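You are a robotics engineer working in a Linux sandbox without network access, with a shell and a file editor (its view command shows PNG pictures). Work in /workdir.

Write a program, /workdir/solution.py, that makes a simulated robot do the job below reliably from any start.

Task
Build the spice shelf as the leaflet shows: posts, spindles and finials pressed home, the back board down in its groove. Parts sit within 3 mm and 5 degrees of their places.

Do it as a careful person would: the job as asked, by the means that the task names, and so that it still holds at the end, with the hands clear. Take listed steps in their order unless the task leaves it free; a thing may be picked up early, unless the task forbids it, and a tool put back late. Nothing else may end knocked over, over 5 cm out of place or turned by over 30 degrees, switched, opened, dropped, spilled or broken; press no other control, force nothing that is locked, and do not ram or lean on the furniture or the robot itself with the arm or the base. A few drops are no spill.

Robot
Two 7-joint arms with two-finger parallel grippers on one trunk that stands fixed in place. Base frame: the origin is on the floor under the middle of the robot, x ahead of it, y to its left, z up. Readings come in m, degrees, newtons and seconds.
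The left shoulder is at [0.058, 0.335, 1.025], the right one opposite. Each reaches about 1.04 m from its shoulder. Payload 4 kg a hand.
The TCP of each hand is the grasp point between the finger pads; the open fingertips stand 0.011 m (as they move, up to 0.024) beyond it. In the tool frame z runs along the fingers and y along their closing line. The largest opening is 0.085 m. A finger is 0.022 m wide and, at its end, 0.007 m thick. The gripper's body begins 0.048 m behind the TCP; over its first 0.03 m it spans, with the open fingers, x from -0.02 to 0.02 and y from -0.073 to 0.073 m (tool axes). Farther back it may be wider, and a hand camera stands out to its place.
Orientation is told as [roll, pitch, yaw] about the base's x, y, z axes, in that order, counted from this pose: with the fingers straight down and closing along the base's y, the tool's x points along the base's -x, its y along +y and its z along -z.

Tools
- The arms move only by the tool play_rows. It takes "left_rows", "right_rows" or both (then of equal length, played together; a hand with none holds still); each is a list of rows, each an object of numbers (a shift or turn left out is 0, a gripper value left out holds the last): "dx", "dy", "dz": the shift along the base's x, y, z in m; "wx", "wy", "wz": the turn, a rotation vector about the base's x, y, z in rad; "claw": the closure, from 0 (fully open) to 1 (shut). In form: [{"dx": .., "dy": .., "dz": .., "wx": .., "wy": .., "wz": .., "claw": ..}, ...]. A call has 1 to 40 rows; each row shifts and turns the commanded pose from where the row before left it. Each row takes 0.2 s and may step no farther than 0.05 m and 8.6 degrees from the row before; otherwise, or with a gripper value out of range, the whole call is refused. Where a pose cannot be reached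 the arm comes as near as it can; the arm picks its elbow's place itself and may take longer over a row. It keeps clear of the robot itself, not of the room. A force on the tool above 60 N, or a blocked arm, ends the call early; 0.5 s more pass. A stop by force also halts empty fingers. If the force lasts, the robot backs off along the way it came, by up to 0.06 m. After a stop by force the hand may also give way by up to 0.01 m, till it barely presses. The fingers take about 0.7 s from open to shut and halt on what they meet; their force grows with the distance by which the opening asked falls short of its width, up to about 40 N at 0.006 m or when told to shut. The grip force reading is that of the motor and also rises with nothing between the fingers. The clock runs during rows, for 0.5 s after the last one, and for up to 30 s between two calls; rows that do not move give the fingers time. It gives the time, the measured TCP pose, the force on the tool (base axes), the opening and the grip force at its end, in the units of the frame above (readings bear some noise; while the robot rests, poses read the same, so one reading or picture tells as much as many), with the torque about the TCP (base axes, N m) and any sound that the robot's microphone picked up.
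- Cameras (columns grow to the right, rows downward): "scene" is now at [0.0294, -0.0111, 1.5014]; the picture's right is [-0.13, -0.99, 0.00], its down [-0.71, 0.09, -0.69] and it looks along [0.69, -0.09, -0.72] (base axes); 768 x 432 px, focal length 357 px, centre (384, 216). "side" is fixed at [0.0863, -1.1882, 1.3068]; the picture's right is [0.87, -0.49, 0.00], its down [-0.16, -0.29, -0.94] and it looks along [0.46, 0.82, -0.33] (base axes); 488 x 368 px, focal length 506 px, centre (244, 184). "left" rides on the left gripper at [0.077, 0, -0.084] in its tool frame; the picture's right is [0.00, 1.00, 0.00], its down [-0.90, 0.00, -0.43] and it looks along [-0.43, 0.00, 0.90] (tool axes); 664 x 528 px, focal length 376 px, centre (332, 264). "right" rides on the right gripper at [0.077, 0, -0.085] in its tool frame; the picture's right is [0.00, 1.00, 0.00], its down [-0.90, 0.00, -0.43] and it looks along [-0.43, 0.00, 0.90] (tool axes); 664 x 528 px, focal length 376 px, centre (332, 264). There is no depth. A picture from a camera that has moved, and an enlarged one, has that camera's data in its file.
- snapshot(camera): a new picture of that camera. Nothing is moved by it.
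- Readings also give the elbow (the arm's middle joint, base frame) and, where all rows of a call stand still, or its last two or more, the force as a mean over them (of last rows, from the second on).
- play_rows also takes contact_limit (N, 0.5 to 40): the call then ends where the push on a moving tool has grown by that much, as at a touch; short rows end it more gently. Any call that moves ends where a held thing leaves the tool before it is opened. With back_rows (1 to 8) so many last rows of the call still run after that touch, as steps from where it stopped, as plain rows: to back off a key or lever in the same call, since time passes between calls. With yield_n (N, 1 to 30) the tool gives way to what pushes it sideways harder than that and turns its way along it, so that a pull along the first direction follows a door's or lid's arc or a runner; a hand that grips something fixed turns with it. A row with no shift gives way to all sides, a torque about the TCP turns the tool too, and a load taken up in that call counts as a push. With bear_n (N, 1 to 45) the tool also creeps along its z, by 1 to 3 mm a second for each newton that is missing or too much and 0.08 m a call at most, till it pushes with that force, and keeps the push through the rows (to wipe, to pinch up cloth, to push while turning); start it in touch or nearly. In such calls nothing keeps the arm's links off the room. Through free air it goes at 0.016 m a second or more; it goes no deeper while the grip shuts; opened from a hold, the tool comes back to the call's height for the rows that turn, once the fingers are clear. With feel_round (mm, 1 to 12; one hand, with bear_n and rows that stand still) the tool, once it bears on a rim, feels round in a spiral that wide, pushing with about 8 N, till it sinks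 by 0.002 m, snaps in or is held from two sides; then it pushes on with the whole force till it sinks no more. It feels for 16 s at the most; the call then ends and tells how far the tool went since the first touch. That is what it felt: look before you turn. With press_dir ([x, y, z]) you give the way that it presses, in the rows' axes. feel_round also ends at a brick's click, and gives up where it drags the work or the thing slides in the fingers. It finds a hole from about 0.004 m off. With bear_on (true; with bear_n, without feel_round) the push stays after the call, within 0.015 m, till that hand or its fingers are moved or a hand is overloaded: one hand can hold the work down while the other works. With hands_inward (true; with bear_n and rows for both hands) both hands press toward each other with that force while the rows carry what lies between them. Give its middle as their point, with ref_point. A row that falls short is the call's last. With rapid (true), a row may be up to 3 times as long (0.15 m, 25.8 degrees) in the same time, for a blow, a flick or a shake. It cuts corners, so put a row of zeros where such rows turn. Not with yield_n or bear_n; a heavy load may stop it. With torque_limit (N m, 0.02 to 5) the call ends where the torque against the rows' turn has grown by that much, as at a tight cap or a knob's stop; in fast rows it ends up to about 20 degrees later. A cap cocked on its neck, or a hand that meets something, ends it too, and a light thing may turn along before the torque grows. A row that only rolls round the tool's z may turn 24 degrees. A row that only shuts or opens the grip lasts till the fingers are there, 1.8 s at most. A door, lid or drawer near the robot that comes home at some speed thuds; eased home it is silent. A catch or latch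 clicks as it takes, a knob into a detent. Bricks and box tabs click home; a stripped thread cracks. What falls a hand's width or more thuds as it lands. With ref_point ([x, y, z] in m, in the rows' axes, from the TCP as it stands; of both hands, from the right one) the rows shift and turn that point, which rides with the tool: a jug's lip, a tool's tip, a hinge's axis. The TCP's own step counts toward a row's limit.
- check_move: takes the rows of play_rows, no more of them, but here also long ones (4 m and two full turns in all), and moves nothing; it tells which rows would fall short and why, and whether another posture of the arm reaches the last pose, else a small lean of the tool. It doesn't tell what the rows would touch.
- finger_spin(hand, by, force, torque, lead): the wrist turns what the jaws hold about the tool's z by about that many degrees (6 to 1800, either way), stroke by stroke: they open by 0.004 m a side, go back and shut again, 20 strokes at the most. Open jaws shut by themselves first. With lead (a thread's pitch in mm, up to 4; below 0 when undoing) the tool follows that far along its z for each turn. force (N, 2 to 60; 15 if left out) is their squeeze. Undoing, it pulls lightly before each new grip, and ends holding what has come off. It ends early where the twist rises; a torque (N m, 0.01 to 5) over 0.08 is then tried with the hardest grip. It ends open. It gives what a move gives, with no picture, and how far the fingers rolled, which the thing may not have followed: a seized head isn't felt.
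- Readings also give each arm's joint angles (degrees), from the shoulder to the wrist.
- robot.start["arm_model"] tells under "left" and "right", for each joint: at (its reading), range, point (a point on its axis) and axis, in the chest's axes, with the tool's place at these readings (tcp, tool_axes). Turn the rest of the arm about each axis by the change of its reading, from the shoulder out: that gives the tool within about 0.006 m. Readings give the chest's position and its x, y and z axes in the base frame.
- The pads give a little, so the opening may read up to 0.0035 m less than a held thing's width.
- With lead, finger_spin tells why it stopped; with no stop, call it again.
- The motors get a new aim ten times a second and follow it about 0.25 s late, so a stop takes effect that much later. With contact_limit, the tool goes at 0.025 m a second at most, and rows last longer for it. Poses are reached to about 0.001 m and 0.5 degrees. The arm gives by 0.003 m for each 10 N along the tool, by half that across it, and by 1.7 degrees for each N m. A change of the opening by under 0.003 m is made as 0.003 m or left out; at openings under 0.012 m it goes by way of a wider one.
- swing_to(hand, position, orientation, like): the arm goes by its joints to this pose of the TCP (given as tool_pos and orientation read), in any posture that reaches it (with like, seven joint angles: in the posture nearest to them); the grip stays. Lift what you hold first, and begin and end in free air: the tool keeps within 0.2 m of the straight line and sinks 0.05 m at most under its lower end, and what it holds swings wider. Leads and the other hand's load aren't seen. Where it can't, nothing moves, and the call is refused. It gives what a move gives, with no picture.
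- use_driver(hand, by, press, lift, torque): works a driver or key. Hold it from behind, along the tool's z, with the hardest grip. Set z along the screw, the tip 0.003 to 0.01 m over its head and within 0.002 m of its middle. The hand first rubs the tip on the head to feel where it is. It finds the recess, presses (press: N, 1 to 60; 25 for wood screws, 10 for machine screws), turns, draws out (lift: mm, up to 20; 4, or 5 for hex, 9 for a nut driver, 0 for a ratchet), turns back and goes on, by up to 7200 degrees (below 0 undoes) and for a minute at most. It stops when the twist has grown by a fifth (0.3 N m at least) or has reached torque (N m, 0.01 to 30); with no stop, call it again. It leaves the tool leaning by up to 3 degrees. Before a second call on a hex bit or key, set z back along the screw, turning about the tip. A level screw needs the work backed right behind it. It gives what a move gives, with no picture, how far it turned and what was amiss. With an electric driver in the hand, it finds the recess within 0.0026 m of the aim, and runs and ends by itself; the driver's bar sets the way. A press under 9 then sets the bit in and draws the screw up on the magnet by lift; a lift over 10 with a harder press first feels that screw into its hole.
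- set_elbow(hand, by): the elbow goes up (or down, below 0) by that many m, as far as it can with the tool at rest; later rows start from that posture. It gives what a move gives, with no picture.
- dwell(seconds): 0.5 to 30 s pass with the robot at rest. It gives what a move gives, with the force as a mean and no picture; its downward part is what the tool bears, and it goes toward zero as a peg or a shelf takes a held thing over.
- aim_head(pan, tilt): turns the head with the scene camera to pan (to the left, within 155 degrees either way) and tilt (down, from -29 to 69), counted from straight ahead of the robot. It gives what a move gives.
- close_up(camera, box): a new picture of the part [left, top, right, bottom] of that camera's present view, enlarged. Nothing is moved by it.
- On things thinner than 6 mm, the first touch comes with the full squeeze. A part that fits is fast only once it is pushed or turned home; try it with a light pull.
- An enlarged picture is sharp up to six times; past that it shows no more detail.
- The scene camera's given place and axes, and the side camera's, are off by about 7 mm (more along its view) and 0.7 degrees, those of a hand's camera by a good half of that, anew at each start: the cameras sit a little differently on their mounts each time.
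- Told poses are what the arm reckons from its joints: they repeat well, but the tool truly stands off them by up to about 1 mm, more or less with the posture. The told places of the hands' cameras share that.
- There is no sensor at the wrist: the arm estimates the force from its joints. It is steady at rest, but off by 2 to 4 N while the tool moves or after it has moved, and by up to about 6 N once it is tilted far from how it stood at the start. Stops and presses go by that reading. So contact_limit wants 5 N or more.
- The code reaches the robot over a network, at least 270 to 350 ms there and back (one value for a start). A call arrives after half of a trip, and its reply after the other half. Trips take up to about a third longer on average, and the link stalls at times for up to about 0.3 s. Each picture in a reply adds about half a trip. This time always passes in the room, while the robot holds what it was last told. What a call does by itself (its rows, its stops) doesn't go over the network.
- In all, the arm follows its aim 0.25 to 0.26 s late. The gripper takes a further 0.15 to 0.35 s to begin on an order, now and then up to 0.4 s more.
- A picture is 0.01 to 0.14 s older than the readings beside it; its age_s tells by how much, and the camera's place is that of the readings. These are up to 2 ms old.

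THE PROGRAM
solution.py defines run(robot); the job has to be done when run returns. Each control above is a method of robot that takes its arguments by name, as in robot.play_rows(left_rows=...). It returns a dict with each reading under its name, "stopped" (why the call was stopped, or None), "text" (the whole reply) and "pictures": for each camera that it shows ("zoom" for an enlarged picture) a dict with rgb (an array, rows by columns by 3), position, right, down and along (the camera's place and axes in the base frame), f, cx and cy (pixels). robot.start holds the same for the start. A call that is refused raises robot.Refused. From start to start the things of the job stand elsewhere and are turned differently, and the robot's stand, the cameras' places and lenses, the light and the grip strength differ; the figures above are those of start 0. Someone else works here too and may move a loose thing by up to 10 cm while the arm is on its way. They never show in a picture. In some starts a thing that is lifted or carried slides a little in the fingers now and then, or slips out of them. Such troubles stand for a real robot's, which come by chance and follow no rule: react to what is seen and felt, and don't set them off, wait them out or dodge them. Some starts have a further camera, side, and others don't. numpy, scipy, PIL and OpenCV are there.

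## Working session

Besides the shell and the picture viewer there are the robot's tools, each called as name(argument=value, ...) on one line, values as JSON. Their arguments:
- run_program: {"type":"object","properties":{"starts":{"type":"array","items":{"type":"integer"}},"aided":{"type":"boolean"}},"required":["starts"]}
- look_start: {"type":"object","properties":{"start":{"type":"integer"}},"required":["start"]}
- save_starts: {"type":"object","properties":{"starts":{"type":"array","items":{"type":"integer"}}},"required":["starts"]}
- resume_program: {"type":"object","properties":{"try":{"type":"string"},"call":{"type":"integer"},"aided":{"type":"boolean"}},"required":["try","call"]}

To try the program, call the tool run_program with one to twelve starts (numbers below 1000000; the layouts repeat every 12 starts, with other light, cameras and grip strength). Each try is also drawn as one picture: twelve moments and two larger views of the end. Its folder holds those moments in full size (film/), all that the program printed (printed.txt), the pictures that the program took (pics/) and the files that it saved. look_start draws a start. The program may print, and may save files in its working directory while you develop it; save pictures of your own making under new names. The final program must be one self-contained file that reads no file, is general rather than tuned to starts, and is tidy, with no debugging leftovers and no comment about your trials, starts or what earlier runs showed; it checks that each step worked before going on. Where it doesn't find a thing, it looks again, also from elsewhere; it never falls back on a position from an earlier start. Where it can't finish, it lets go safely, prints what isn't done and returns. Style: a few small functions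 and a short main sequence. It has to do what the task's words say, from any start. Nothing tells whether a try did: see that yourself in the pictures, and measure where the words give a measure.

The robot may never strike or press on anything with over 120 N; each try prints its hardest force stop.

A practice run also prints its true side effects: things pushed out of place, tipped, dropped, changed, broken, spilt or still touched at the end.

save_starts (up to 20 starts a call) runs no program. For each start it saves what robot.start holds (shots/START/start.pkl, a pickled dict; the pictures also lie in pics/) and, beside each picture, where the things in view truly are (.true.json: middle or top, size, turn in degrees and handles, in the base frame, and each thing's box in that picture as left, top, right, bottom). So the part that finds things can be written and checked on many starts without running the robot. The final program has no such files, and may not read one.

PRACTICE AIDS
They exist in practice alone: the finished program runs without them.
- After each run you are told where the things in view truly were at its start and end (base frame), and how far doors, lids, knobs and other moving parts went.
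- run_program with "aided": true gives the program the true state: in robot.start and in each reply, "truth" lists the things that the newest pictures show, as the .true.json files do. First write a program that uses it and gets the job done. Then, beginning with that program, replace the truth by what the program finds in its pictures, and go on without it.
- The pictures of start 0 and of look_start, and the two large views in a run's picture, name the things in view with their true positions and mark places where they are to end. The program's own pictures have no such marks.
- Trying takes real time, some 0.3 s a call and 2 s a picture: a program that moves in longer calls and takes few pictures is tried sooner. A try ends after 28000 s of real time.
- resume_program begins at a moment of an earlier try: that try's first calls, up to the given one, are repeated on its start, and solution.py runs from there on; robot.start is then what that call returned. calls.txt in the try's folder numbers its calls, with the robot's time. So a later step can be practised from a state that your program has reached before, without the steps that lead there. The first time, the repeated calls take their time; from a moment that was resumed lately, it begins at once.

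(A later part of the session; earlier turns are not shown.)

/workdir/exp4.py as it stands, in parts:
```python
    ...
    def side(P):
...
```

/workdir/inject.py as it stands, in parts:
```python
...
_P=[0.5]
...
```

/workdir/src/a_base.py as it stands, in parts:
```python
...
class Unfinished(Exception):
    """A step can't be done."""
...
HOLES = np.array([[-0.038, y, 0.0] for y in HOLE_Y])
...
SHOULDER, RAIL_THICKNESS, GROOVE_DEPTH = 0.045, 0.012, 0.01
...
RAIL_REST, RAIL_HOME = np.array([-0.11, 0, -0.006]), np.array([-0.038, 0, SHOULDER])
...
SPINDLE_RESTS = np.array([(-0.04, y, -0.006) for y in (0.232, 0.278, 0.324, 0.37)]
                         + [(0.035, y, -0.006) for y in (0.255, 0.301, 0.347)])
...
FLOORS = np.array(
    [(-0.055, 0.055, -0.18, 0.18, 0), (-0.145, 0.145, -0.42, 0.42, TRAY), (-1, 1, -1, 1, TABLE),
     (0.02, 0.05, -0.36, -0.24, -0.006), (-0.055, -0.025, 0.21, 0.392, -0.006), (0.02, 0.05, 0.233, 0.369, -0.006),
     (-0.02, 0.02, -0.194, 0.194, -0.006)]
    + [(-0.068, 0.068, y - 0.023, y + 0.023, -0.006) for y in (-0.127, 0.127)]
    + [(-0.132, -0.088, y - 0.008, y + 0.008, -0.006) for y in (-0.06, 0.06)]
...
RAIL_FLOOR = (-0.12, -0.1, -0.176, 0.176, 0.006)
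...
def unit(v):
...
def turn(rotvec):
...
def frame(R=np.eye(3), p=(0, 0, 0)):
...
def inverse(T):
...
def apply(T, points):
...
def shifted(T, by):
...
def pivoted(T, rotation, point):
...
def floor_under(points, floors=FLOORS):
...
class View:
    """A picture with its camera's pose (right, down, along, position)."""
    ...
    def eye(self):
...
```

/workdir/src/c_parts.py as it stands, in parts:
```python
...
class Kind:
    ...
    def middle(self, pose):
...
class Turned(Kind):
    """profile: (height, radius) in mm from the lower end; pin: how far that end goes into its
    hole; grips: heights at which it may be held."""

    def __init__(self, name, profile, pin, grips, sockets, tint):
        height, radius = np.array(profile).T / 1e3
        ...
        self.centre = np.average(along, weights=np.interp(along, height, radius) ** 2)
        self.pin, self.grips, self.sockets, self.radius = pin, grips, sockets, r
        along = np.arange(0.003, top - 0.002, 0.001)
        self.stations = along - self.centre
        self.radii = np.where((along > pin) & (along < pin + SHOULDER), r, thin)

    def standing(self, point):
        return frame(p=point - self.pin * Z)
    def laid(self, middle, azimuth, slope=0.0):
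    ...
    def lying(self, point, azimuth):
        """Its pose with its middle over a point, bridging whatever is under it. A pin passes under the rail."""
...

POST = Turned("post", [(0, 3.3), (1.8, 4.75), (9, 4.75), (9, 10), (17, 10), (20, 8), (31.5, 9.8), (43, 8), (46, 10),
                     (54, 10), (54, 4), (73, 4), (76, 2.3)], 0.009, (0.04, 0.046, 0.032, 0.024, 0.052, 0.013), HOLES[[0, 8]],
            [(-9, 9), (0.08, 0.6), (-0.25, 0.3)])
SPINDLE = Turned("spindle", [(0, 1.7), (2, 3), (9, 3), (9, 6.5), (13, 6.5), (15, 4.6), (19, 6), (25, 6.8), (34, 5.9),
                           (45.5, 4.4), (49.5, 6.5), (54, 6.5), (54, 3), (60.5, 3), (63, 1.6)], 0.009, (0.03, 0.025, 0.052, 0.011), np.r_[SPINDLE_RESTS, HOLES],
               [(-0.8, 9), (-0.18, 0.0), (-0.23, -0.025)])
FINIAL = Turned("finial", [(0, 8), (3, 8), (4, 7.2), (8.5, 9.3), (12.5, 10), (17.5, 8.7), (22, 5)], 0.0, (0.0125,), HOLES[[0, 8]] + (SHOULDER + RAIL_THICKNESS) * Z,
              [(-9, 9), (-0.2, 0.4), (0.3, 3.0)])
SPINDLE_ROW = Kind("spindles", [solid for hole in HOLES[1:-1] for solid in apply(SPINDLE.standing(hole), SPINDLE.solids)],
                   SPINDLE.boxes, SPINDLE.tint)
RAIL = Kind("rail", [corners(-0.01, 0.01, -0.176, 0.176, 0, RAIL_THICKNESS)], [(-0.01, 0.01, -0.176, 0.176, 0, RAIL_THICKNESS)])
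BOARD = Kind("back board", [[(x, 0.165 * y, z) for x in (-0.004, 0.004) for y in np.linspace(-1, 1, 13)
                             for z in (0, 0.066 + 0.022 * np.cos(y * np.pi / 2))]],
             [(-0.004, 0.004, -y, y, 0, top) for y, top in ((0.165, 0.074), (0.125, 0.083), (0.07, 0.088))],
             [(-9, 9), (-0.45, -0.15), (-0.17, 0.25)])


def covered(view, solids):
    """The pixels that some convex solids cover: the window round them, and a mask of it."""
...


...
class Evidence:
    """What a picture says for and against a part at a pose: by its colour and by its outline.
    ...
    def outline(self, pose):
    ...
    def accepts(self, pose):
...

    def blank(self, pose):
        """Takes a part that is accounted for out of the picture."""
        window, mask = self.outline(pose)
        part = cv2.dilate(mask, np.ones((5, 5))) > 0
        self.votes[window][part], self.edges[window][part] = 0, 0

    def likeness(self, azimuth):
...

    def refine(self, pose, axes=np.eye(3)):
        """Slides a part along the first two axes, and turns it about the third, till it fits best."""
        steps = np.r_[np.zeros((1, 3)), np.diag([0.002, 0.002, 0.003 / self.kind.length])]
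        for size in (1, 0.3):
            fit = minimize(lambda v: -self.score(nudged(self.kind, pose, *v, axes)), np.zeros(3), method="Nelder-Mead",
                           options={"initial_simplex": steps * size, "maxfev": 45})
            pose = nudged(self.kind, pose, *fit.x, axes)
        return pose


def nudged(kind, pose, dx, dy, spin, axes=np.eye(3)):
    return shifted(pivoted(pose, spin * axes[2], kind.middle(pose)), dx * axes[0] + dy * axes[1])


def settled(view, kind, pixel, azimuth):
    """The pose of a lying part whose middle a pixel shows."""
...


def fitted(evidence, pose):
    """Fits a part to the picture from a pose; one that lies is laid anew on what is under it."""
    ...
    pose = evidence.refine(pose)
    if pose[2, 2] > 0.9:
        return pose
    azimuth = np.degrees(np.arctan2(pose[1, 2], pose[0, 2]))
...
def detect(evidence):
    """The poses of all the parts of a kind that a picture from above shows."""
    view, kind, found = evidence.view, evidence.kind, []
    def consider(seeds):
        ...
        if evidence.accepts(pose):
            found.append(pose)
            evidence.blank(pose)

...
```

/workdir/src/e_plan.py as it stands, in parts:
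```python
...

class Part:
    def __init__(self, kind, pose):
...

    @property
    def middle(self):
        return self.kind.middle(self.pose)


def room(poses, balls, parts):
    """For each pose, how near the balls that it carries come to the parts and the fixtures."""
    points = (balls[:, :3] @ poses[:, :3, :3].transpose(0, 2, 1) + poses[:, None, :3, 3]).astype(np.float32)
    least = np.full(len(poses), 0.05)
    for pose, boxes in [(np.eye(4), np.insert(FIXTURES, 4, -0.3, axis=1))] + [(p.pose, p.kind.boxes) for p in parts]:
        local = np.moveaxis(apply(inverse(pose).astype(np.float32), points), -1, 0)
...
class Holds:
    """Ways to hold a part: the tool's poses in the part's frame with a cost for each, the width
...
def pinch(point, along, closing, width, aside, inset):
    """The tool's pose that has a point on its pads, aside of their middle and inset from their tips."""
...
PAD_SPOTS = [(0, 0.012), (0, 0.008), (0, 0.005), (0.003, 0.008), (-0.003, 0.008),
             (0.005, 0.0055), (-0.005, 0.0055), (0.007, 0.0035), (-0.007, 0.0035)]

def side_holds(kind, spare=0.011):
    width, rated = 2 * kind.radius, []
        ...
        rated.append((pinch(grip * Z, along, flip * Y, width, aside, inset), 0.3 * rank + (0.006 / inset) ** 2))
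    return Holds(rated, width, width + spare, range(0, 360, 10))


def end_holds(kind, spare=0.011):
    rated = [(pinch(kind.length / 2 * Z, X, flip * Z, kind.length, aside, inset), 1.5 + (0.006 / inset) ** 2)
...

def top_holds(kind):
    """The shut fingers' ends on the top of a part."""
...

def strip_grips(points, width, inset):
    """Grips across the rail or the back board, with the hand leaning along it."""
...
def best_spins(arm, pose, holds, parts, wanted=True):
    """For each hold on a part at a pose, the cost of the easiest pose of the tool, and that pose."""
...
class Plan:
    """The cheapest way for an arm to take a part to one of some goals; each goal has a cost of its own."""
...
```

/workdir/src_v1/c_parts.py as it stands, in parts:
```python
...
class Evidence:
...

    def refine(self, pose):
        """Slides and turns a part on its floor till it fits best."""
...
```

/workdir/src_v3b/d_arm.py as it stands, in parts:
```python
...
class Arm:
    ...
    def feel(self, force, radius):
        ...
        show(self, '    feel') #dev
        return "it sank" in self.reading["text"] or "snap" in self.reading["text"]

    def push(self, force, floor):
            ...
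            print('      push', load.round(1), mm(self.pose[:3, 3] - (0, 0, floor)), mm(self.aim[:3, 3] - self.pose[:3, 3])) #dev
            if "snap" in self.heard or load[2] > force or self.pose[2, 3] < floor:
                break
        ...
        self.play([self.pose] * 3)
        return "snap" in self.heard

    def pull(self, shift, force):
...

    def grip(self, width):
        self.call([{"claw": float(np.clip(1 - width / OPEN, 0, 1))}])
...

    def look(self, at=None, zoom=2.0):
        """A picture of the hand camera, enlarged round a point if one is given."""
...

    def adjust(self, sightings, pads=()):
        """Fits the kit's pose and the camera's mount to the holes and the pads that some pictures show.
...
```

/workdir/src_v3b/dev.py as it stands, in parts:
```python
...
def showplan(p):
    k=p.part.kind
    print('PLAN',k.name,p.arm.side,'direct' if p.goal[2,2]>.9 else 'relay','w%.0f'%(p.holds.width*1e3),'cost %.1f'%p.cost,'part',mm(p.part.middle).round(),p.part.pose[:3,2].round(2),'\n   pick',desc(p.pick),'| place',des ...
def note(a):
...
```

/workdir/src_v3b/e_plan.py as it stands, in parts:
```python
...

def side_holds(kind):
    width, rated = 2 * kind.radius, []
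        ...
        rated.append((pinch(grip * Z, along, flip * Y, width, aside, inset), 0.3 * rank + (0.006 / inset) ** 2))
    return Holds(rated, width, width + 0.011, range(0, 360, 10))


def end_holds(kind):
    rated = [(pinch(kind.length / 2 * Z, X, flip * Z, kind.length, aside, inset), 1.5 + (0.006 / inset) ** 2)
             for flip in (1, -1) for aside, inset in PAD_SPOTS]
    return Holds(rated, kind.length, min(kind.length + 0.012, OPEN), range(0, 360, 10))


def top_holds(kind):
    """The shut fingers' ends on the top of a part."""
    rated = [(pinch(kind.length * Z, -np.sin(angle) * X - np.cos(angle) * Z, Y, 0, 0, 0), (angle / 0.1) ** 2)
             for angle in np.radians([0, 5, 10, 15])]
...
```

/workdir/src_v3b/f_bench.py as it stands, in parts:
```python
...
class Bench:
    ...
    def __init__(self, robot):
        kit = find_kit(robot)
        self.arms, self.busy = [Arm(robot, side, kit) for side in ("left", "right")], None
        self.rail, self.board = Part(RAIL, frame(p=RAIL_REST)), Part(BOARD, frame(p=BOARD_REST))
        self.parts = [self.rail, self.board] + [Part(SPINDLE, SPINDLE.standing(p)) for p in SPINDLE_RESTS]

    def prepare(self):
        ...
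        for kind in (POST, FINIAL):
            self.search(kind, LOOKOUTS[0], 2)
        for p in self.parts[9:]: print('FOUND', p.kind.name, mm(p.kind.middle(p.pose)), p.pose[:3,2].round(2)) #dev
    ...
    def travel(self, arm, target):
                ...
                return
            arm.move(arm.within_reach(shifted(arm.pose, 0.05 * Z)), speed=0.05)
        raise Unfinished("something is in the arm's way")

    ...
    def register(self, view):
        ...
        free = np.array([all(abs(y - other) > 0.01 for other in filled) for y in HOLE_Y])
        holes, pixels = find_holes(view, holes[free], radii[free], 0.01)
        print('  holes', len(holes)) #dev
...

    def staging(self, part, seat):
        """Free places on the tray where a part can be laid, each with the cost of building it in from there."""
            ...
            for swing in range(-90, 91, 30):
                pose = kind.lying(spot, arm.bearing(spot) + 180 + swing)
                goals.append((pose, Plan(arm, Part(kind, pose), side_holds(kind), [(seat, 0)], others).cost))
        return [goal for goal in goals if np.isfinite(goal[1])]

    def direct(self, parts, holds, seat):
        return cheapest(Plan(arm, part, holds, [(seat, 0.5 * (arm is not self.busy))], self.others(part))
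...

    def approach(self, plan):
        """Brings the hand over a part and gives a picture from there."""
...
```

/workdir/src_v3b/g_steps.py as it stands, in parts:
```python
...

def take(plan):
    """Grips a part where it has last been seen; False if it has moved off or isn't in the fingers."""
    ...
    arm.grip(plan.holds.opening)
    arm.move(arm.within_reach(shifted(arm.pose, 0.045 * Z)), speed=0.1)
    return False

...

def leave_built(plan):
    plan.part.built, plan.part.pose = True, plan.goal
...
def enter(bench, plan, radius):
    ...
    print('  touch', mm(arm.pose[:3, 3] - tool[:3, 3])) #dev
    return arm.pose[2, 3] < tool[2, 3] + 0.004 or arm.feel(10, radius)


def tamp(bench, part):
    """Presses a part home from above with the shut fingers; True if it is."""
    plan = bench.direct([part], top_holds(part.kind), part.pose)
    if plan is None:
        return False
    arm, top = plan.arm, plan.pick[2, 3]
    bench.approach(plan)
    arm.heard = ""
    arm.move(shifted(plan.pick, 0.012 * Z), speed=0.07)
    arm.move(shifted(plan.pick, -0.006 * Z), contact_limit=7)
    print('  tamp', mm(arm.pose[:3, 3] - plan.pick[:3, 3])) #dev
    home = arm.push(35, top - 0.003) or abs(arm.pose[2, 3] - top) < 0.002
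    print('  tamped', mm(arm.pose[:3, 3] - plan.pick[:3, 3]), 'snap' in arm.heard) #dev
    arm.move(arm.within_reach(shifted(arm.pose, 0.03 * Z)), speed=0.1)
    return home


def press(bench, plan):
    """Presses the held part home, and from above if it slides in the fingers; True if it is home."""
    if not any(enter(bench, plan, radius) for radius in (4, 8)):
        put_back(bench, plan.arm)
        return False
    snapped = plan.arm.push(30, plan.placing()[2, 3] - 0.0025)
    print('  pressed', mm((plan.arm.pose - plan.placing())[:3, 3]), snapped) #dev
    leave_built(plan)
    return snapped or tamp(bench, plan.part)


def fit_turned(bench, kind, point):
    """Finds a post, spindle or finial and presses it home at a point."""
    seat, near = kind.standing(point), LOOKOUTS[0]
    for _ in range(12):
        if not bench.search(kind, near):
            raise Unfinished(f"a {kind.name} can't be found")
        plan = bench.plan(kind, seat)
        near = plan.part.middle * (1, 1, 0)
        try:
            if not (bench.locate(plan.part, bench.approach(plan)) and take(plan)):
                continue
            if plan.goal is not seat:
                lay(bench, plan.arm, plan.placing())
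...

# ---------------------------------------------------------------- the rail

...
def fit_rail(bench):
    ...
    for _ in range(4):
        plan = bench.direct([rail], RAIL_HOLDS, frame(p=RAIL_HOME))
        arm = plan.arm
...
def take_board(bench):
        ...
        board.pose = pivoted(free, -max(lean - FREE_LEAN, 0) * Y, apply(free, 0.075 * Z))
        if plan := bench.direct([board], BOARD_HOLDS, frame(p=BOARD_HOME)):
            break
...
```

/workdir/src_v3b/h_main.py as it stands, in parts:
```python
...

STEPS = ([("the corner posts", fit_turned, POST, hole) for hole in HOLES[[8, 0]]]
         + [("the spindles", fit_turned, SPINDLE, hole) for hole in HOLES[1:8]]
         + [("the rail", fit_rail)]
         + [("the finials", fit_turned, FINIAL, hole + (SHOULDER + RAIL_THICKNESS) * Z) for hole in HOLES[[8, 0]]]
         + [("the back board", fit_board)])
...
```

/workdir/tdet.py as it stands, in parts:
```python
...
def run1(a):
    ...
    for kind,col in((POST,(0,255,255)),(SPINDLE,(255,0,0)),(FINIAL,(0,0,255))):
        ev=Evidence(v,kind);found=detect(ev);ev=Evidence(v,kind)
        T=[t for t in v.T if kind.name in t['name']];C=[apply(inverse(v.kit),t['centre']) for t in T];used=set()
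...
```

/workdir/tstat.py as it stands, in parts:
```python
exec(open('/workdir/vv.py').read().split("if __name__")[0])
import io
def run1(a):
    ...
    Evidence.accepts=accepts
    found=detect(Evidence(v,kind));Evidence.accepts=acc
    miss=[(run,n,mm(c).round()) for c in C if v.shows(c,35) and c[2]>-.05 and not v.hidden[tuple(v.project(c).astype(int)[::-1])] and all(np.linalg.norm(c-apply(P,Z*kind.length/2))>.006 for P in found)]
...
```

```bash
cd /workdir && python3 - <<'E'
def sub(p,*pairs):
    s=open(p).read()
    for a,b in zip(pairs[::2],pairs[1::2]):
        if isinstance(a,tuple):
            i=s.index(a[0]);j=s.index(a[1],i) if a[1] else len(s);s=s[:i]+b+s[j:]
        else:
            assert a in s,(p,a);s=s.replace(a,b)
    open(p,'w').write(s)
open('/workdir/ed.py','w').write('''def sub(p,*pairs):
    p='/workdir/src/'+p;s=open(p).read()
    for a,b in zip(pairs[::2],pairs[1::2]):
        if isinstance(a,tuple):
            i=s.index(a[0]);j=s.index(a[1],i) if a[1] else len(s);s=s[:i]+b+s[j:]
        else:
            assert a in s,(p,a);s=s.replace(a,b)
    open(p,'w').write(s)
''')
E
python3 - <<'E'
import sys;sys.path.insert(0,'/workdir')
from ed import sub
sub('e_plan.py',"def side_holds(kind, spare=0.011):","def side_holds(kind):","width + spare,","width + 0.011,",
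 ("def end_holds(","def top_holds("),'''def end_holds(kind):
    """Grips on both ends of a part; a finial is round enough to be gripped aslant, too."""
    rated = [(pinch(kind.length / 2 * Z, X, np.cos(angle) * Z + np.sin(angle) * Y, kind.length, aside, inset),
              1.5 + (0.006 / inset) ** 2)
             for angle in np.radians(np.arange(0, 360, 180 if kind.pin else 20)) for aside, inset in PAD_SPOTS]
    return Holds(rated, kind.length, min(kind.length + 0.011, OPEN), range(0, 360, 10))


''',
'''        return self.kind.middle(self.pose)
''','''        return self.kind.middle(self.pose)

    @property
    def level(self):
        """False if it lies so near a step that it may be leaning on that."""
        axis = apply(self.pose, np.outer(np.linspace(-0.005, self.kind.length + 0.005, 30), Z))
        return np.ptp(floor_under(axis, np.r_[FLOORS, [RAIL_FLOOR]])) == 0
''')
sub('c_parts.py',
 "def refine(self, pose, axes=np.eye(3)):","def refine(self, pose):",
 '"""Slides a part along the first two axes, and turns it about the third, till it fits best."""','"""Slides and turns a part on the level till it fits best."""',
 "*v, axes)","*v)","*fit.x, axes)","*fit.x)",
 ("def nudged(","def settled("),'''def nudged(kind, pose, dx, dy, spin):
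    return shifted(pivoted(pose, spin * Z, kind.middle(pose)), (dx, dy, 0))


''',
 "def __init__(self, name, profile, pin, grips, sockets, tint):","def __init__(self, name, count, profile, pin, grips, sockets, tint):",
 "self.pin, self.grips, self.sockets, self.radius = pin, grips, sockets, r","self.count, self.pin, self.grips, self.sockets, self.radius = count, pin, grips, sockets, r",
 "grips: heights at which it may be held.","grips: heights at which it may be held; sockets: places where it can stand.",
 ("POST = Turned(","SPINDLE_ROW ="),'''POST = Turned(
    "post", 2, pin=0.009, grips=(0.04, 0.046, 0.032, 0.024, 0.052, 0.013), sockets=HOLES[[8, 0]],
    profile=[(0, 3.3), (1.8, 4.75), (9, 4.75), (9, 10), (17, 10), (20, 8), (31.5, 9.8), (43, 8), (46, 10),
             (54, 10), (54, 4), (73, 4), (76, 2.3)],
    tint=[(-9, 9), (0.08, 0.6), (-0.25, 0.3)])
SPINDLE = Turned(
    "spindle", 7, pin=0.009, grips=(0.03, 0.025, 0.052, 0.011), sockets=np.r_[SPINDLE_RESTS, HOLES],
    profile=[(0, 1.7), (2, 3), (9, 3), (9, 6.5), (13, 6.5), (15, 4.6), (19, 6), (25, 6.8), (34, 5.9),
             (45.5, 4.4), (49.5, 6.5), (54, 6.5), (54, 3), (60.5, 3), (63, 1.6)],
    tint=[(-0.8, 9), (-0.18, 0.0), (-0.23, -0.025)])
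FINIAL = Turned(
    "finial", 2, pin=0.0, grips=(0.0125,), sockets=POST.sockets + (SHOULDER + RAIL_THICKNESS) * Z,
    profile=[(0, 8), (3, 8), (4, 7.2), (8.5, 9.3), (12.5, 10), (17.5, 8.7), (22, 5)],
    tint=[(-9, 9), (-0.2, 0.4), (0.3, 3.0)])
''',
 "    if pose[2, 2] > 0.9:\n        return pose","    if pose[2, 2] > 0.9:\n        return pose")
sub('d_arm.py',
 ("    def look(","    def adjust("),'''    def look(self):
        reply = self.robot.snapshot(camera=self.side)
        view = View(reply["pictures"][self.side])
        view.told[:3, 3] = self.read("tool_pos") + view.told[:3, :3] @ CAMERA[:3, :3].T @ CAMERA[:3, 3]
        view.pose = inverse(self.kit) @ view.told @ self.mount
        view.hidden, view.tray_tint = hand_mask(view, self.pose, self.width), self.tray_tint
        record(self, view, reply) #dev
        return view

''',
 '''    @property
    def balls(self):''','''    @property
    def snapped(self):
        """Whether a part has been heard to snap home, and not to pop out again."""
        return self.heard.rfind("snap") > self.heard.rfind("pop")

    @property
    def balls(self):''',
 'return "it sank" in self.reading["text"] or "snap" in self.reading["text"]','return self.snapped or "it sank" in self.reading["text"]',
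 'if "snap" in self.heard or load[2]','if self.snapped or load[2]','        return "snap" in self.heard\n','        return self.snapped\n',
 '''    def grip(self, width):''','''    def rise(self, by=0.045):
        self.move(self.within_reach(shifted(self.pose, by * Z)), speed=0.1)

    def grip(self, width):''')
sub('f_bench.py',
 "self.arms, self.busy = [Arm(robot, side, kit) for side in (\"left\", \"right\")], None\n",
 "self.arms, self.busy = [Arm(robot, side, kit) for side in (\"left\", \"right\")], None\n        self.lost_at = LOOKOUTS[0]\n",
 "self.search(kind, LOOKOUTS[0], 2)","self.search(kind)",
 "            arm.move(arm.within_reach(shifted(arm.pose, 0.05 * Z)), speed=0.05)\n","            arm.rise()\n",
 ("        holes, pixels = find_holes(view, holes[free]","    def staging("),'''        for search in (0.01, 0.018):
            seen, pixels = find_holes(view, holes[free], radii[free], search)
            print('  holes', len(seen)) #dev
            if len(seen):
                return self.follow(fit_holes(view, seen, pixels, [0.003, 0.003, 0.0007, 0, 0, 0.003]), view)

    def evidence(self, view, kind, sought=None):
        evidence = Evidence(view, kind)
        for part in self.others(sought):
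            if part.kind is kind or part.built:
                evidence.blank(part)
        return evidence

    def missing(self, kind):
        return sum(part.kind is kind for part in self.parts) < kind.count

    def search(self, kind):
        """Looks over the bench, beginning where a part was last lost, till all of a kind are accounted for."""
        for point in [self.lost_at] + sorted(LOOKOUTS, key=lambda point: np.linalg.norm(point - self.lost_at)):
            if not self.missing(kind):
                break
            if view := self.look_down(point):
                self.register(view)
                for each in filter(self.missing, (POST, SPINDLE, FINIAL)):
                    self.parts += detect(self.evidence(view, each))
                    for p in self.loose(each): truth_of(self.busy, p) #dev

    def forget(self, part, near):
        self.parts.remove(part)
        self.lost_at = near * (1, 1, 0)

    def locate(self, part, view):
        """Updates a part's pose from a picture; False if that doesn't show it there."""
        evidence = self.evidence(view, part.kind, part)
        if found := evidence.accepts(pose := fitted(evidence, part.pose)):
            part.pose = pose
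        truth_of(self.busy, part, found) #dev
        return found

''',
 ("    def direct(","    def approach("),'''    def direct(self, part, holds, seat):
        return cheapest(Plan(arm, part, holds, [(seat, 0.5 * (arm is not self.busy))], self.others(part))
                        for arm in self.arms)

    def plan(self, part, seat):
        """How to build a part in, or else how to lay it on the tray so that this can be done."""
        plan = self.direct(part, side_holds(part.kind), seat)
        if plan and plan.cost < 8 and part.level:
            return plan
        goals = [(pose, cost + 1) for pose, cost in self.staging(part, seat)]
        plans = [Plan(arm, part, holds(part.kind), goals, self.others(part))
                 for arm in self.arms for holds in (side_holds, end_holds)]
        return cheapest(plans + [plan] * bool(plan and part.level)) or plan

''')
sub('c_parts.py',
 '''    def blank(self, pose):
        """Takes a part that is accounted for out of the picture."""
        window, mask = self.outline(pose)
        part = cv2.dilate(mask, np.ones((5, 5))) > 0
        self.votes[window][part], self.edges[window][part] = 0, 0
''','''    def blank(self, part):
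        """Takes a part that is accounted for out of the picture."""
        window, mask = covered(self.view, apply(part.pose, part.kind.solids))
        hidden = cv2.dilate(mask, np.ones((5, 5))) > 0
        self.votes[window][hidden], self.edges[window][hidden] = 0, 0
''',
 '''            found.append(pose)
            evidence.blank(pose)''','''            found.append(Part(kind, pose))
            evidence.blank(found[-1])''',
 '"""The poses of all the parts of a kind','"""All the parts of a kind')
sub('g_steps.py',
 "    arm.move(arm.within_reach(shifted(arm.pose, 0.045 * Z)), speed=0.1)\n","    arm.rise()\n",
 "def take(plan):",'''def close_in(bench, plan):
    """Brings the hand over a part and sees just where that is, from above if need be; False if it is gone."""
    part = plan.part
    view = bench.approach(plan)
    if part.built:
        bench.register(view)
    if bench.locate(part, view):
        return True
    view = bench.look_down(part.middle, 0.24)
    if view and bench.locate(part, view):
        return bool(bench.approach(plan))
    bench.forget(part, part.middle)
    return False


def take(plan):''',
 "return arm.pose[2, 3] < tool[2, 3] + 0.004 or arm.feel(10, radius)","return arm.snapped or arm.pose[2, 3] < tool[2, 3] + 0.004 or arm.feel(10, radius)",
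 ("def tamp(","# ---------------------------------------------------------------- the rail"),'''def tamp(bench, part):
    """Presses a part home from above with the shut fingers, if it is seen in its place; True if it is home."""
    seat, plan = part.pose, bench.direct(part, top_holds(part.kind), part.pose)
    if plan is None:
        raise Unfinished(f"a {part.kind.name} can't be pressed home")
    if not close_in(bench, plan):
        return False
    arm, top, part.built = plan.arm, plan.pick[2, 3], False
    if np.linalg.norm((part.pose - seat)[:3, 3]) < 0.005:
        arm.heard = ""
        arm.move(shifted(plan.pick, 0.012 * Z), speed=0.07)
        arm.move(shifted(plan.pick, -0.006 * Z), contact_limit=7)
        print('  tamp', mm(arm.pose[:3, 3] - plan.pick[:3, 3])) #dev
        part.pose, part.built = seat, arm.push(35, top - 0.003) or abs(arm.pose[2, 3] - top) < 0.002
        print('  tamped', mm(arm.pose[:3, 3] - plan.pick[:3, 3]), arm.snapped) #dev
        arm.rise()
    return part.built


def press(bench, plan):
    """Presses the held part home, and from above if it slides in the fingers; True if it is home."""
    inside = any(enter(bench, plan, radius) for radius in (4, 8))
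    snapped = plan.arm.push(30 if inside else 20, plan.placing()[2, 3] - 0.0025)
    print('  pressed', mm((plan.arm.pose - plan.placing())[:3, 3]), snapped) #dev
    if not (inside or snapped):
        put_back(bench, plan.arm)
        return False
    leave_built(plan)
    return snapped or tamp(bench, plan.part)


def choose(bench, kind, seat):
    """The plan for the nearest loose part of a kind that can be gripped, the front row first."""
    bench.search(kind)
    parts = sorted(bench.loose(kind), key=lambda part: abs(part.middle[1] - seat[1, 3]) + part.middle[0] / 2)
    for part in parts:
        if plan := bench.plan(part, seat):
            return plan
    raise Unfinished(f"no {kind.name} can be {'gripped' if parts else 'found'}")


def fit_turned(bench, kind, point):
    """Finds a post, spindle or finial and presses it home at a point."""
    seat = kind.standing(point)
    for _ in range(15):
        plan = choose(bench, kind, seat)
        try:
            if not (close_in(bench, plan) and take(plan)):
                continue
            if plan.goal is not seat:
                lay(bench, plan.arm, plan.placing())
            elif press(bench, plan):
                return
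        except Dropped:
            bench.forget(plan.part, plan.arm.pose[:3, 3])
            let_go(plan.arm)
    raise Unfinished(f"a {kind.name} won't go in")


''',
 "bench.direct([rail],","bench.direct(rail,","bench.direct([board],","bench.direct(board,","'snap' in arm.heard","arm.snapped")
sub('h_main.py',"for hole in HOLES[[8, 0]]]\n         + [(\"the spindles\"","for hole in POST.sockets]\n         + [(\"the spindles\"",
 "FINIAL, hole + (SHOULDER + RAIL_THICKNESS) * Z) for hole in HOLES[[8, 0]]]","FINIAL, pin) for pin in FINIAL.sockets]")
# Part moves to the parts' file
s=open('/workdir/src/e_plan.py').read();i=s.index('class Part:');j=s.index('def room(');cls=s[i:j]
open('/workdir/src/e_plan.py','w').write(s[:i]+s[j:])
sub('c_parts.py',"def covered(",cls+"def covered(")
E
cat >> src/dev.py <<'E'
def truth_of(a,p,found=None):
    k=p.kind;c=apply(p.pose,Z*k.length/2)
    T=[t for t in getattr(a,'truth',[]) if k.name in t['name']]
    if not T: return
    t=min(T,key=lambda t:np.linalg.norm(apply(inverse(a.kit),t['centre'])-c));e=c-apply(inverse(a.kit),t['centre'])
    dt=np.degrees(np.arccos(np.clip(p.pose[2,2],-1,1)))-t['tilt']
    if found is False or abs(e).max()>.0025 or abs(dt)>8: print('  SEEN',_n[0],k.name,found,mm(c).round(),'err',mm(e).round(),round(dt))
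E
cat > tplan.py <<'E'
exec(open('/workdir/tl.py').read())
for i in map(int,sys.argv[2:]):
    b=fakebench(i);b.search=lambda k:None;L=[];t0=time.time()
    for _,f,*a in STEPS[:-1]:
        if not a: b.rail.pose=frame(p=RAIL_HOME);continue
        k=a[0];seat=k.standing(a[1])
        if k.name[0] not in sys.argv[1]:
            p=b.loose(k)[0];p.built=True;p.pose=seat;continue
        for _ in range(3):
            p=choose(b,k,seat)
            L.append('%s%s%s%.1f'%(k.name[0],p.arm.side[0].upper(),'' if p.goal is seat else '~',p.cost));p.part.pose=p.goal;b.busy=p.arm
            if p.goal is seat: p.part.built=True;break
    print(i,*L,'%.0fs'%(time.time()-t0))
E
sed -i 's/found=detect(ev)/found=[p.pose for p in detect(ev)]/' tdet.py; sed -i 's/found=detect(Evidence(v,kind));/found=[p.pose for p in detect(Evidence(v,kind))];/' tstat.py
./build.sh && (python3 tplan.py psf 0 1 2 3 4 5 & python3 tplan.py psf 6 7 8 9 10 11; wait)
```

```text
0 pR5.0 pR~7.4 pR3.2 sR0.9 sR0.9 sR1.2 sR1.2 sL1.4 sL0.7 sL0.7 fR7.8 fR1.2 7s
6 pR~11.0 pR3.1 pR~7.9 pR3.2 sL1.5 sL0.7 sL0.7 sL0.7 sL0.7 sL0.6 sL0.7 fL1.8 fR1.7 11s
1 pR~6.8 pR3.2 pR6.7 sR1.2 sR1.3 sL1.3 sL0.7 sL0.7 sL0.6 sL0.7 fL2.2 fR1.8 8s
7 pL~11.7 pL4.6 pL~7.6 pL3.2 sL0.6 sL0.6 sL0.6 sL0.6 sL0.6 sL0.6 sL0.6 fL1.2 fL1.2 9s
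8 pR~8.1 pR3.2 pR~7.4 pR3.2 sR1.0 sR1.2 sL1.4 sL0.8 sL0.7 sL0.7 sL0.7 fL2.2 fR1.7 10s
2 pR~8.5 pL~4.9 pR~4.1 pR~3.8 pR3.2 sR1.2 sR1.3 sL1.3 sL0.7 sL0.7 sL0.6 sL0.7 fR~8.5 fR1.9 fR5.3 19s
9 pR~7.9 pR3.2 pR~7.7 pR3.2 sR1.2 sR1.3 sL1.3 sL0.7 sL0.7 sL0.6 sL0.7 fR7.6 fR1.2 11s
3 pR~6.7 pR3.1 pR~6.7 pR3.2 sR1.2 sR1.3 sL1.3 sL0.7 sL0.7 sL0.6 sL0.7 fL2.2 fR1.7 11s
10 pR~7.2 pR3.1 pR3.2 sR1.2 sR1.3 sL1.3 sL0.7 sL0.7 sL0.6 sL0.7 fL2.2 fR1.7 8s
11 pR~7.9 pR3.2 pR~6.5 pR3.2 sR1.2 sR1.3 sL1.3 sL0.7 sL0.7 sL0.6 sL0.7 fL2.2 fR1.7 10s
4 pR~5.1 pR~4.3 pR~4.2 pR~7.0 pR3.2 sR1.2 sR1.3 sL1.3 sL0.7 sL0.7 sL0.6 sL0.7 fR~9.0 fR1.9 fR5.2 17s
5 pL~9.7 pL3.0 pL~7.6 pL~6.2 pL3.3 sL0.6 sL0.6 sL0.6 sL0.6 sL0.6 sL0.6 sL0.6 fL1.3 fL1.2 11s
```

```bash
cd /workdir && python3 - <<'E'
from ed import sub
sub('c_parts.py','''        """False if it lies so near a step that it may be leaning on that."""
        axis = apply(self.pose, np.outer(np.linspace(-0.005, self.kind.length + 0.005, 30), Z))
        return np.ptp(floor_under(axis, np.r_[FLOORS, [RAIL_FLOOR]])) == 0
''','''        """False if it leans on a step, or lies so near one that it may."""
        axis = apply(self.pose, np.outer(np.linspace(-0.004, self.kind.length + 0.004, 30), Z))
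        rise = floor_under(axis, np.r_[FLOORS, [RAIL_FLOOR]]).max() - floor_under(self.middle)
        return self.pose[2, 2] > 0.9 or (abs(self.pose[2, 2]) < 0.01 and rise <= 0)
''')
sub('f_bench.py','''                pose = kind.lying(spot, arm.bearing(spot) + 180 + swing)
                goals.append((pose, Plan(arm, Part(kind, pose), side_holds(kind), [(seat, 0)], others).cost))
''','''                laid = Part(kind, kind.lying(spot, arm.bearing(spot) + 180 + swing))
                if laid.level:
                    goals.append((laid.pose, Plan(arm, laid, side_holds(kind), [(seat, 0)], others).cost))
''')
E
(python3 tplan.py pf 0 1 2 3 4 5 & python3 tplan.py pf 6 7 8 9 10 11; wait); cat > /tmp/tt.py <<'E'
def TEST(b,part,seat):
    p=b.plan(part,seat)
    if not p: return 'none'
    if p.goal is seat: return 'direct' if part.level else 'direct!'
    part.pose=p.goal;b.busy=p.arm;p=b.plan(part,seat)
    return 'relay' if p and p.goal is seat else 'relay2'
E
for k in spindle post finial; do python3 tcov.py $k 96 /tmp/tt.py | sed 's/  */ /g;s/\[ /[/g'; done
```

```text
0 pR5.0 pR~7.4 pR3.2 fR7.3 fR1.2 3s
6 pR~11.0 pR3.1 pR~7.9 pR3.2 fR2.2 fR1.2 5s
1 pR~6.8 pR3.2 pR6.7 fR1.9 fR1.3 3s
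7 pL~11.7 pL4.6 pL3.3 fL1.2 fL1.2 2s
2 pR~8.9 pR4.3 pR3.2 fR~8.5 fR1.9 fR5.3 3s
8 pR~8.1 pR3.2 pR~7.4 pR3.2 fR1.9 fR1.2 5s
3 pR~6.7 pR3.1 pR~6.7 pR3.2 fR1.9 fR1.2 5s
4 pR4.1 pR~7.0 pR3.2 fR~9.2 fR2.0 fR5.3 4s
9 pR~7.9 pR3.2 pR~7.7 pR3.2 fR7.1 fR1.2 5s
5 pL~9.7 pL3.0 pL3.3 fL1.3 fL1.2 2s
10 pR~7.2 pR3.1 pR3.2 fR1.9 fR1.2 3s
11 pR~7.9 pR3.2 pR~6.5 pR3.2 fR1.9 fR1.2 5s
spindle {'relay': 49, 'direct': 36, 'none': 11} time 1.1 2.3
3 L8 [-80 -110 -11] az58; 10 L6 [-87 -86 -11] az73; 18 L6 [-15 -124 7] az78; 19 L8 [-68 276 -11] az110; 37 L7 [-72 196 -11] az60; 47 L3 [-130 -113 -11] az91; 53 L7 [-15 345 -11] az79; 66 L6 [-65 173 -11] az67; 81 L1 [-71 164 -11] az74; 82 L6 [-18 -95 7] az108; 86 L2 [-22 38 7] az65
post {'direct': 54, 'relay': 40, 'none': 2} time 1.3 4.2
44 L5 [4 -296 -8] az72; 81 L1 [-68 -16 -8] az80
finial {'direct': 21, 'relay': 71, 'none': 4} time 0.6 1.1
38 L2 [-11 12 10] az90; 45 L7 [-33 97 10] az4; 53 L7 [-25 104 10] az67; 86 L2 [-24 -133 10] az63
```

```bash
cd /workdir && python3 - <<'E'
from ed import sub
sub('e_plan.py',"def strip_grips(",'''def drag_holds(kind):
    """The shut fingers' ends on the side of a part."""
    rated = []
    for grip, lean, roll, aside in itertools.product(
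            kind.grips, np.radians([-25, 0, 25]), np.radians(np.arange(0, 360, 30)), (0, 0.006, -0.006)):
        along = np.sin(lean) * Z - np.cos(lean) * X
        rated.append((pinch(grip * Z + kind.radius * X, along, turn(roll * along) @ Y, 0, aside, 0),
                      40 * abs(grip - kind.centre) + 100 * abs(aside) + abs(lean)))
    return Holds(rated, 0, 0, range(0, 360, 10))


def strip_grips(''')
sub('c_parts.py','''        self.radii = np.where((along > pin) & (along < pin + SHOULDER), r, thin)
''','''        self.radii = np.where((along > pin) & (along < pin + SHOULDER), r, thin)
        self.core = np.c_[np.outer(along, Z), np.interp(along, height, radius)]
''')
sub('f_bench.py',"    def approach(",'''    def plan_drag(self, part):
        """How to draw a part that is hemmed in to a place where it can be gripped."""
        kind, others, ahead = part.kind, self.others(part), unit(part.pose[:3, 2] * (1, 1, 0) + 1e-6 * X)
        for distance in (0.015, 0.03, 0.05):
            goals = [shifted(part.pose, turn(a * Z) @ ahead * distance) for a in np.radians(np.arange(0, 360, 20))]
            goals = [(goal, min(best_spins(arm, goal, holds(kind), others)[0].min()
                                for arm in self.arms for holds in (side_holds, end_holds)))
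                     for goal in goals if room(np.linspace(part.pose, goal, 8), kind.core, others).min() > -0.003]
            if plan := cheapest(Plan(arm, part, drag_holds(kind), goals, others) for arm in self.arms):
                return plan

    def approach(''')
sub('g_steps.py',"def leave_built(",'''def drag(bench, plan):
    """Draws a part along under the fingers' ends; sideways it rolls, and so goes half as far as they do."""
    arm, axis, shift = plan.arm, plan.start[:3, 2], (plan.goal - plan.start)[:3, 3]
    arm.move(shifted(plan.pick, 0.012 * Z), speed=0.07)
    arm.probe(-0.018 * Z, 5)
    pressing = shifted(arm.aim, -0.003 * Z)
    arm.move(pressing, arm.within_reach(shifted(pressing, (2 * shift - axis * (axis @ shift)) * (1, 1, 0))), speed=0.02)
    arm.rise()
    bench.forget(plan.part, plan.goal[:3, 3])


def leave_built(''',
"        if plan := bench.plan(part, seat):\n","        if plan := bench.plan(part, seat) or bench.plan_drag(part):\n",
'''            if not (close_in(bench, plan) and take(plan)):
                continue
            if plan.goal is not seat:
''','''            if not close_in(bench, plan):
                continue
            if plan.holds.width == 0:
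                drag(bench, plan)
            elif not take(plan):
                continue
            elif plan.goal is not seat:
''')
E
cat > /tmp/tt.py <<'E'
def TEST(b,part,seat):
    p=b.plan(part,seat)
    if p: return 'grip'
    p=b.plan_drag(part)
    if p: P_(mm(part.middle).round(),'->',mm((p.goal-p.start)[:2,3]).round(),desc(p.pick),round(p.cost,1))
    return 'drag' if p else 'none'
E
for k in spindle post finial; do python3 tcov.py $k 120 /tmp/tt.py | sed 's/  */ /g;s/\[ /[/g;s/ cam az.*z 0/ /'; done
```

```text
[-130. -113. -11.] -> [-15. 2.] p[-146 -112 16] tilt 30 az 1 .5 1.2
[-15. 345. -11.] -> [12. 9.] p[-4 344 18] tilt 20 az 169 cam az -11 z -0.3 1.0
[-71. 164. -11.] -> [-14. 6.] p[-81 166 18] tilt 20 az -16 .3 2.3
[-18. -95. 7.] -> [13. -8.] p[-12 -114 38] tilt 0 az 18 .0 2.6
[-22. 38. 7.] -> [30. 3.] p[-12 61 38] tilt 10 az -25 .2 3.4
[55. 285. -2.] -> [-6. -14.] p[52 283 31] tilt 9 az -49 .2 2.8
[-15. -124. 7.] -> [7. -13.] p[-14 -124 38] tilt 0 az 168 cam az 18 z -0.0 1.4
[-68. 276. -11.] -> [-15. 3.] p[-78 272 18] tilt 20 az 20 .3 1.0
[-72. 196. -11.] -> [-12. 10.] p[-71 197 20] tilt 0 az 150 cam az -30 z -0.0 0.9
[-65. 173. -11.] -> [-4. 14.] p[-83 181 12] tilt 40 az -23 .6 2.3
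[-75. 99. -11.] -> [1. 30.] p[-86 100 18] tilt 20 az -2 .3 1.3
spindle {'grip': 107, 'none': 2, 'drag': 11} time 1.3 6.5
3 L8 [-80 -110 -11] az58; 10 L6 [-87 -86 -11] az73
[4. -296. -8.] -> [-6. 14.] p[-7 -294 24] tilt 20 az -18 .3 0.9
[-68. -16. -8.] -> [-8. 13.] p[-79 -15 24] tilt 20 az -10 .3 1.5
[-10. -354. -8.] -> [-15. 1.] p[-16 -344 24] tilt 20 az -55 .3 1.0
post {'grip': 117, 'drag': 3} time 1.2 6.5

[-25. 104. 10.] -> [15. -3.] p[-10 96 40] tilt 20 az 157 cam az -23 z -0.3 1.5
[-24. -133. 10.] -> [15. 1.] p[-12 -134 43] tilt 10 az 153 cam az 4 z -0.2 2.9
[-49. -95. 10.] -> [-15. -1.] p[-63 -100 39] tilt 27 az 6 .4 2.6
[-11. 12. 10.] -> [10. -12.] p[-11 13 44] tilt 10 az -0 .2 2.4
[-16. 140. 10.] -> [15. 0.] p[-10 141 44] tilt 0 az -9 .0 2.0
finial {'grip': 114, 'drag': 5, 'none': 1} time 0.6 2.3
45 L7 [-33 97 10] az4
```

```bash
cd /workdir
cat >> inject.py <<'E'
_P[0]=.33
_N=[0]
_drop0=_drop
def _drop(self,arm,target):
    if _N[0]<5:
        _N[0]+=1;_drop0(self,arm,target)
STEPS=STEPS[:-1]
E
sed -i "s/'direct' if p.goal\[2,2\]>.9 else 'relay'/'direct' if p.goal[2,2]>.9 else 'DRAG' if p.holds.width==0 else 'relay'/" src/dev.py; ./build.sh inject.py
```

```text
(no output)
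```

run_program(starts=[123,127,131,126], aided=true)

```text
start 123: the program ran to its end; ended at 413 s after 162 calls; force stops 0; side effects: none; picture: runs/016_start123/film.png
truly, at the start (base frame, m): gallery rail middle [0.605, -0.03, 0.77], turned -90.0 degrees; arched back board middle [0.825, -0.03, 0.796], turned -90.0 degrees; turned spindle middle [0.675, 0.34, 0.786], turned -90.0 degrees; turned spindle middle [0.675, 0.294, 0.786], turned -90.0 degrees; turned spindle middle [0.675, 0.248, 0.786], turned -90.0 degrees; turned spindle middle [0.675, 0.202, 0.786], turned -90.0 degrees; turned spindle middle [0.75, 0.317, 0.786], turned -90.0 degrees; turned spindle middle [0.75, 0.271, 0.786], turned -90.0 degrees; turned spindle middle [0.75, 0.225, 0.786], turned -90.0 degrees; corner post middle [0.773, -0.259, 0.762], turned 31.0 degrees; brass finial middle [0.592, -0.266, 0.763], turned -162.0 degrees; corner post middle [0.788, -0.389, 0.762], turned 91.0 degrees; brass finial middle [0.703, -0.298, 0.763], turned 18.0 degrees; oak shelf board middle [0.715, -0.03, 0.761], turned -90.0 degrees; shelf kit board middle [0.715, -0.03, 0.756], turned -90.0 degrees
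truly, at the end (base frame, m): gallery rail middle [0.608, -0.03, 0.77], turned -85.0 degrees; arched back board middle [0.825, -0.03, 0.796], turned -90.0 degrees; turned spindle middle [0.675, 0.34, 0.786], turned -90.0 degrees; turned spindle middle [0.675, 0.294, 0.786], turned -90.0 degrees; turned spindle middle [0.675, 0.248, 0.786], turned -90.0 degrees; turned spindle middle [0.675, 0.202, 0.786], turned -90.0 degrees; turned spindle middle [0.75, 0.317, 0.786], turned -90.0 degrees; turned spindle middle [0.75, 0.271, 0.786], turned -90.0 degrees; turned spindle middle [0.75, 0.225, 0.786], turned -90.0 degrees; corner post middle [0.643, -0.063, 0.762], turned 8.0 degrees; brass finial middle [0.592, -0.266, 0.763], turned -162.0 degrees; corner post middle [0.677, 0.132, 0.799], turned 42.0 degrees; brass finial middle [0.703, -0.298, 0.763], turned 18.0 degrees

start 127: the program ran to its end; ended at 1133 s after 549 calls; force stops 0; side effects: none; picture: runs/016_start127/film.png
truly, at the start (base frame, m): gallery rail middle [0.52, 0.406, 0.77], turned -45.0 degrees; arched back board middle [0.675, 0.562, 0.796], turned -45.0 degrees; turned spindle middle [0.308, 0.718, 0.786], turned -45.0 degrees; turned spindle middle [0.34, 0.685, 0.786], turned -45.0 degrees; turned spindle middle [0.373, 0.653, 0.786], turned -45.0 degrees; turned spindle middle [0.405, 0.62, 0.786], turned -45.0 degrees; turned spindle middle [0.377, 0.754, 0.786], turned -45.0 degrees; turned spindle middle [0.41, 0.722, 0.786], turned -45.0 degrees; turned spindle middle [0.442, 0.689, 0.786], turned -45.0 degrees; corner post middle [0.845, 0.38, 0.762], turned -149.0 degrees; brass finial middle [0.695, 0.269, 0.763], turned 133.0 degrees; corner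 post middle [0.926, 0.263, 0.762], turned -149.0 degrees; brass finial middle [0.691, 0.21, 0.763], turned -1.0 degrees; oak shelf board middle [0.598, 0.484, 0.761], turned -45.0 degrees; shelf kit board middle [0.598, 0.484, 0.756], turned -45.0 degrees
truly, at the end (base frame, m): gallery rail middle [0.572, 0.457, 0.821], turned -45.0 degrees; arched back board middle [0.676, 0.562, 0.796], turned -45.0 degrees; turned spindle middle [0.515, 0.514, 0.793], turned -116.0 degrees; turned spindle middle [0.572, 0.457, 0.793], turned -147.0 degrees; turned spindle middle [0.628, 0.401, 0.793], turned -147.0 degrees; turned spindle middle [0.657, 0.373, 0.793], turned -62.0 degrees; turned spindle middle [0.487, 0.542, 0.793], turned -118.0 degrees; turned spindle middle [0.544, 0.486, 0.793], turned -149.0 degrees; turned spindle middle [0.6, 0.429, 0.793], turned -62.0 degrees; corner post middle [0.457, 0.572, 0.799], turned 70.0 degrees; brass finial middle [0.457, 0.572, 0.84], turned 178.0 degrees; corner post middle [0.686, 0.343, 0.799], turned -145.0 degrees; brass finial middle [0.691, 0.21, 0.763], turned -1.0 degrees; oak shelf board middle [0.599, 0.484, 0.761], turned -45.0 degrees; shelf kit board middle [0.598, 0.484, 0.756], turned -45.0 degrees

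start 131: the program ran to its end; ended at 810 s after 348 calls; force stops 0; side effects: none; picture: runs/016_start131/film.png
truly, at the start (base frame, m): gallery rail middle [0.605, -0.03, 0.77], turned -90.0 degrees; arched back board middle [0.825, -0.03, 0.796], turned -90.0 degrees; turned spindle middle [0.675, 0.34, 0.786], turned -90.0 degrees; turned spindle middle [0.675, 0.294, 0.786], turned -90.0 degrees; turned spindle middle [0.675, 0.248, 0.786], turned -90.0 degrees; turned spindle middle [0.675, 0.202, 0.786], turned -90.0 degrees; turned spindle middle [0.75, 0.317, 0.786], turned -90.0 degrees; turned spindle middle [0.75, 0.271, 0.786], turned -90.0 degrees; turned spindle middle [0.75, 0.225, 0.786], turned -90.0 degrees; corner post middle [0.798, -0.221, 0.762], turned -112.0 degrees; brass finial middle [0.597, -0.288, 0.763], turned 7.0 degrees; corner post middle [0.768, -0.416, 0.762], turned 6.0 degrees; brass finial middle [0.619, -0.242, 0.763], turned -147.0 degrees
truly, at the end (base frame, m): gallery rail middle [0.605, -0.03, 0.77], turned -90.0 degrees; arched back board middle [0.825, -0.03, 0.796], turned -90.0 degrees; turned spindle middle [0.675, 0.34, 0.786], turned -90.0 degrees; turned spindle middle [0.723, 0.198, 0.758], turned -16.0 degrees; turned spindle middle [0.678, -0.11, 0.793], turned -152.0 degrees; turned spindle middle [0.678, -0.15, 0.793], turned 177.0 degrees; turned spindle middle [0.75, 0.317, 0.786], turned -90.0 degrees; turned spindle middle [0.75, 0.271, 0.786], turned -90.0 degrees; turned spindle middle [0.678, -0.07, 0.793], turned -73.0 degrees; corner post middle [0.678, 0.132, 0.799], turned -159.0 degrees; brass finial middle [0.597, -0.288, 0.763], turned 8.0 degrees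; corner post middle [0.678, -0.192, 0.799], turned -80.0 degrees; brass finial middle [0.619, -0.242, 0.763], turned -147.0 degrees

start 126: the program ran to its end; ended at 669 s after 226 calls; force stops 0; side effects: none; picture: runs/016_start126/film.png
truly, at the start (base frame, m): gallery rail middle [0.605, 0.02, 0.77], turned -90.0 degrees; arched back board middle [0.825, 0.02, 0.796], turned -90.0 degrees; turned spindle middle [0.675, 0.39, 0.786], turned -90.0 degrees; turned spindle middle [0.675, 0.344, 0.786], turned -90.0 degrees; turned spindle middle [0.675, 0.298, 0.786], turned -90.0 degrees; turned spindle middle [0.675, 0.252, 0.786], turned -90.0 degrees; turned spindle middle [0.75, 0.367, 0.786], turned -90.0 degrees; turned spindle middle [0.75, 0.321, 0.786], turned -90.0 degrees; turned spindle middle [0.75, 0.275, 0.786], turned -90.0 degrees; corner post middle [0.84, -0.182, 0.762], turned -32.0 degrees; brass finial middle [0.584, -0.2, 0.763], turned -177.0 degrees; corner post middle [0.761, -0.362, 0.762], turned 52.0 degrees; brass finial middle [0.622, -0.21, 0.763], turned 71.0 degrees; oak shelf board middle [0.715, 0.02, 0.761], turned -90.0 degrees; shelf kit board middle [0.715, 0.02, 0.756], turned -90.0 degrees
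truly, at the end (base frame, m): gallery rail middle [0.577, -0.011, 0.77], turned -87.0 degrees; arched back board middle [0.798, 0.0, 0.796], turned -87.0 degrees; turned spindle middle [0.629, 0.362, 0.786], turned -87.0 degrees; turned spindle middle [0.632, 0.316, 0.786], turned -87.0 degrees; turned spindle middle [0.634, 0.27, 0.786], turned -87.0 degrees; turned spindle middle [0.636, 0.224, 0.786], turned -87.0 degrees; turned spindle middle [0.705, 0.343, 0.786], turned -87.0 degrees; turned spindle middle [0.708, 0.297, 0.786], turned -87.0 degrees; turned spindle middle [0.71, 0.251, 0.786], turned -87.0 degrees; corner post middle [0.642, 0.154, 0.8], turned -129.0 degrees; brass finial middle [0.568, -0.232, 0.763], turned -174.0 degrees; corner post middle [0.613, -0.094, 0.762], turned 158.0 degrees; brass finial middle [0.606, -0.24, 0.763], turned 74.0 degrees
```

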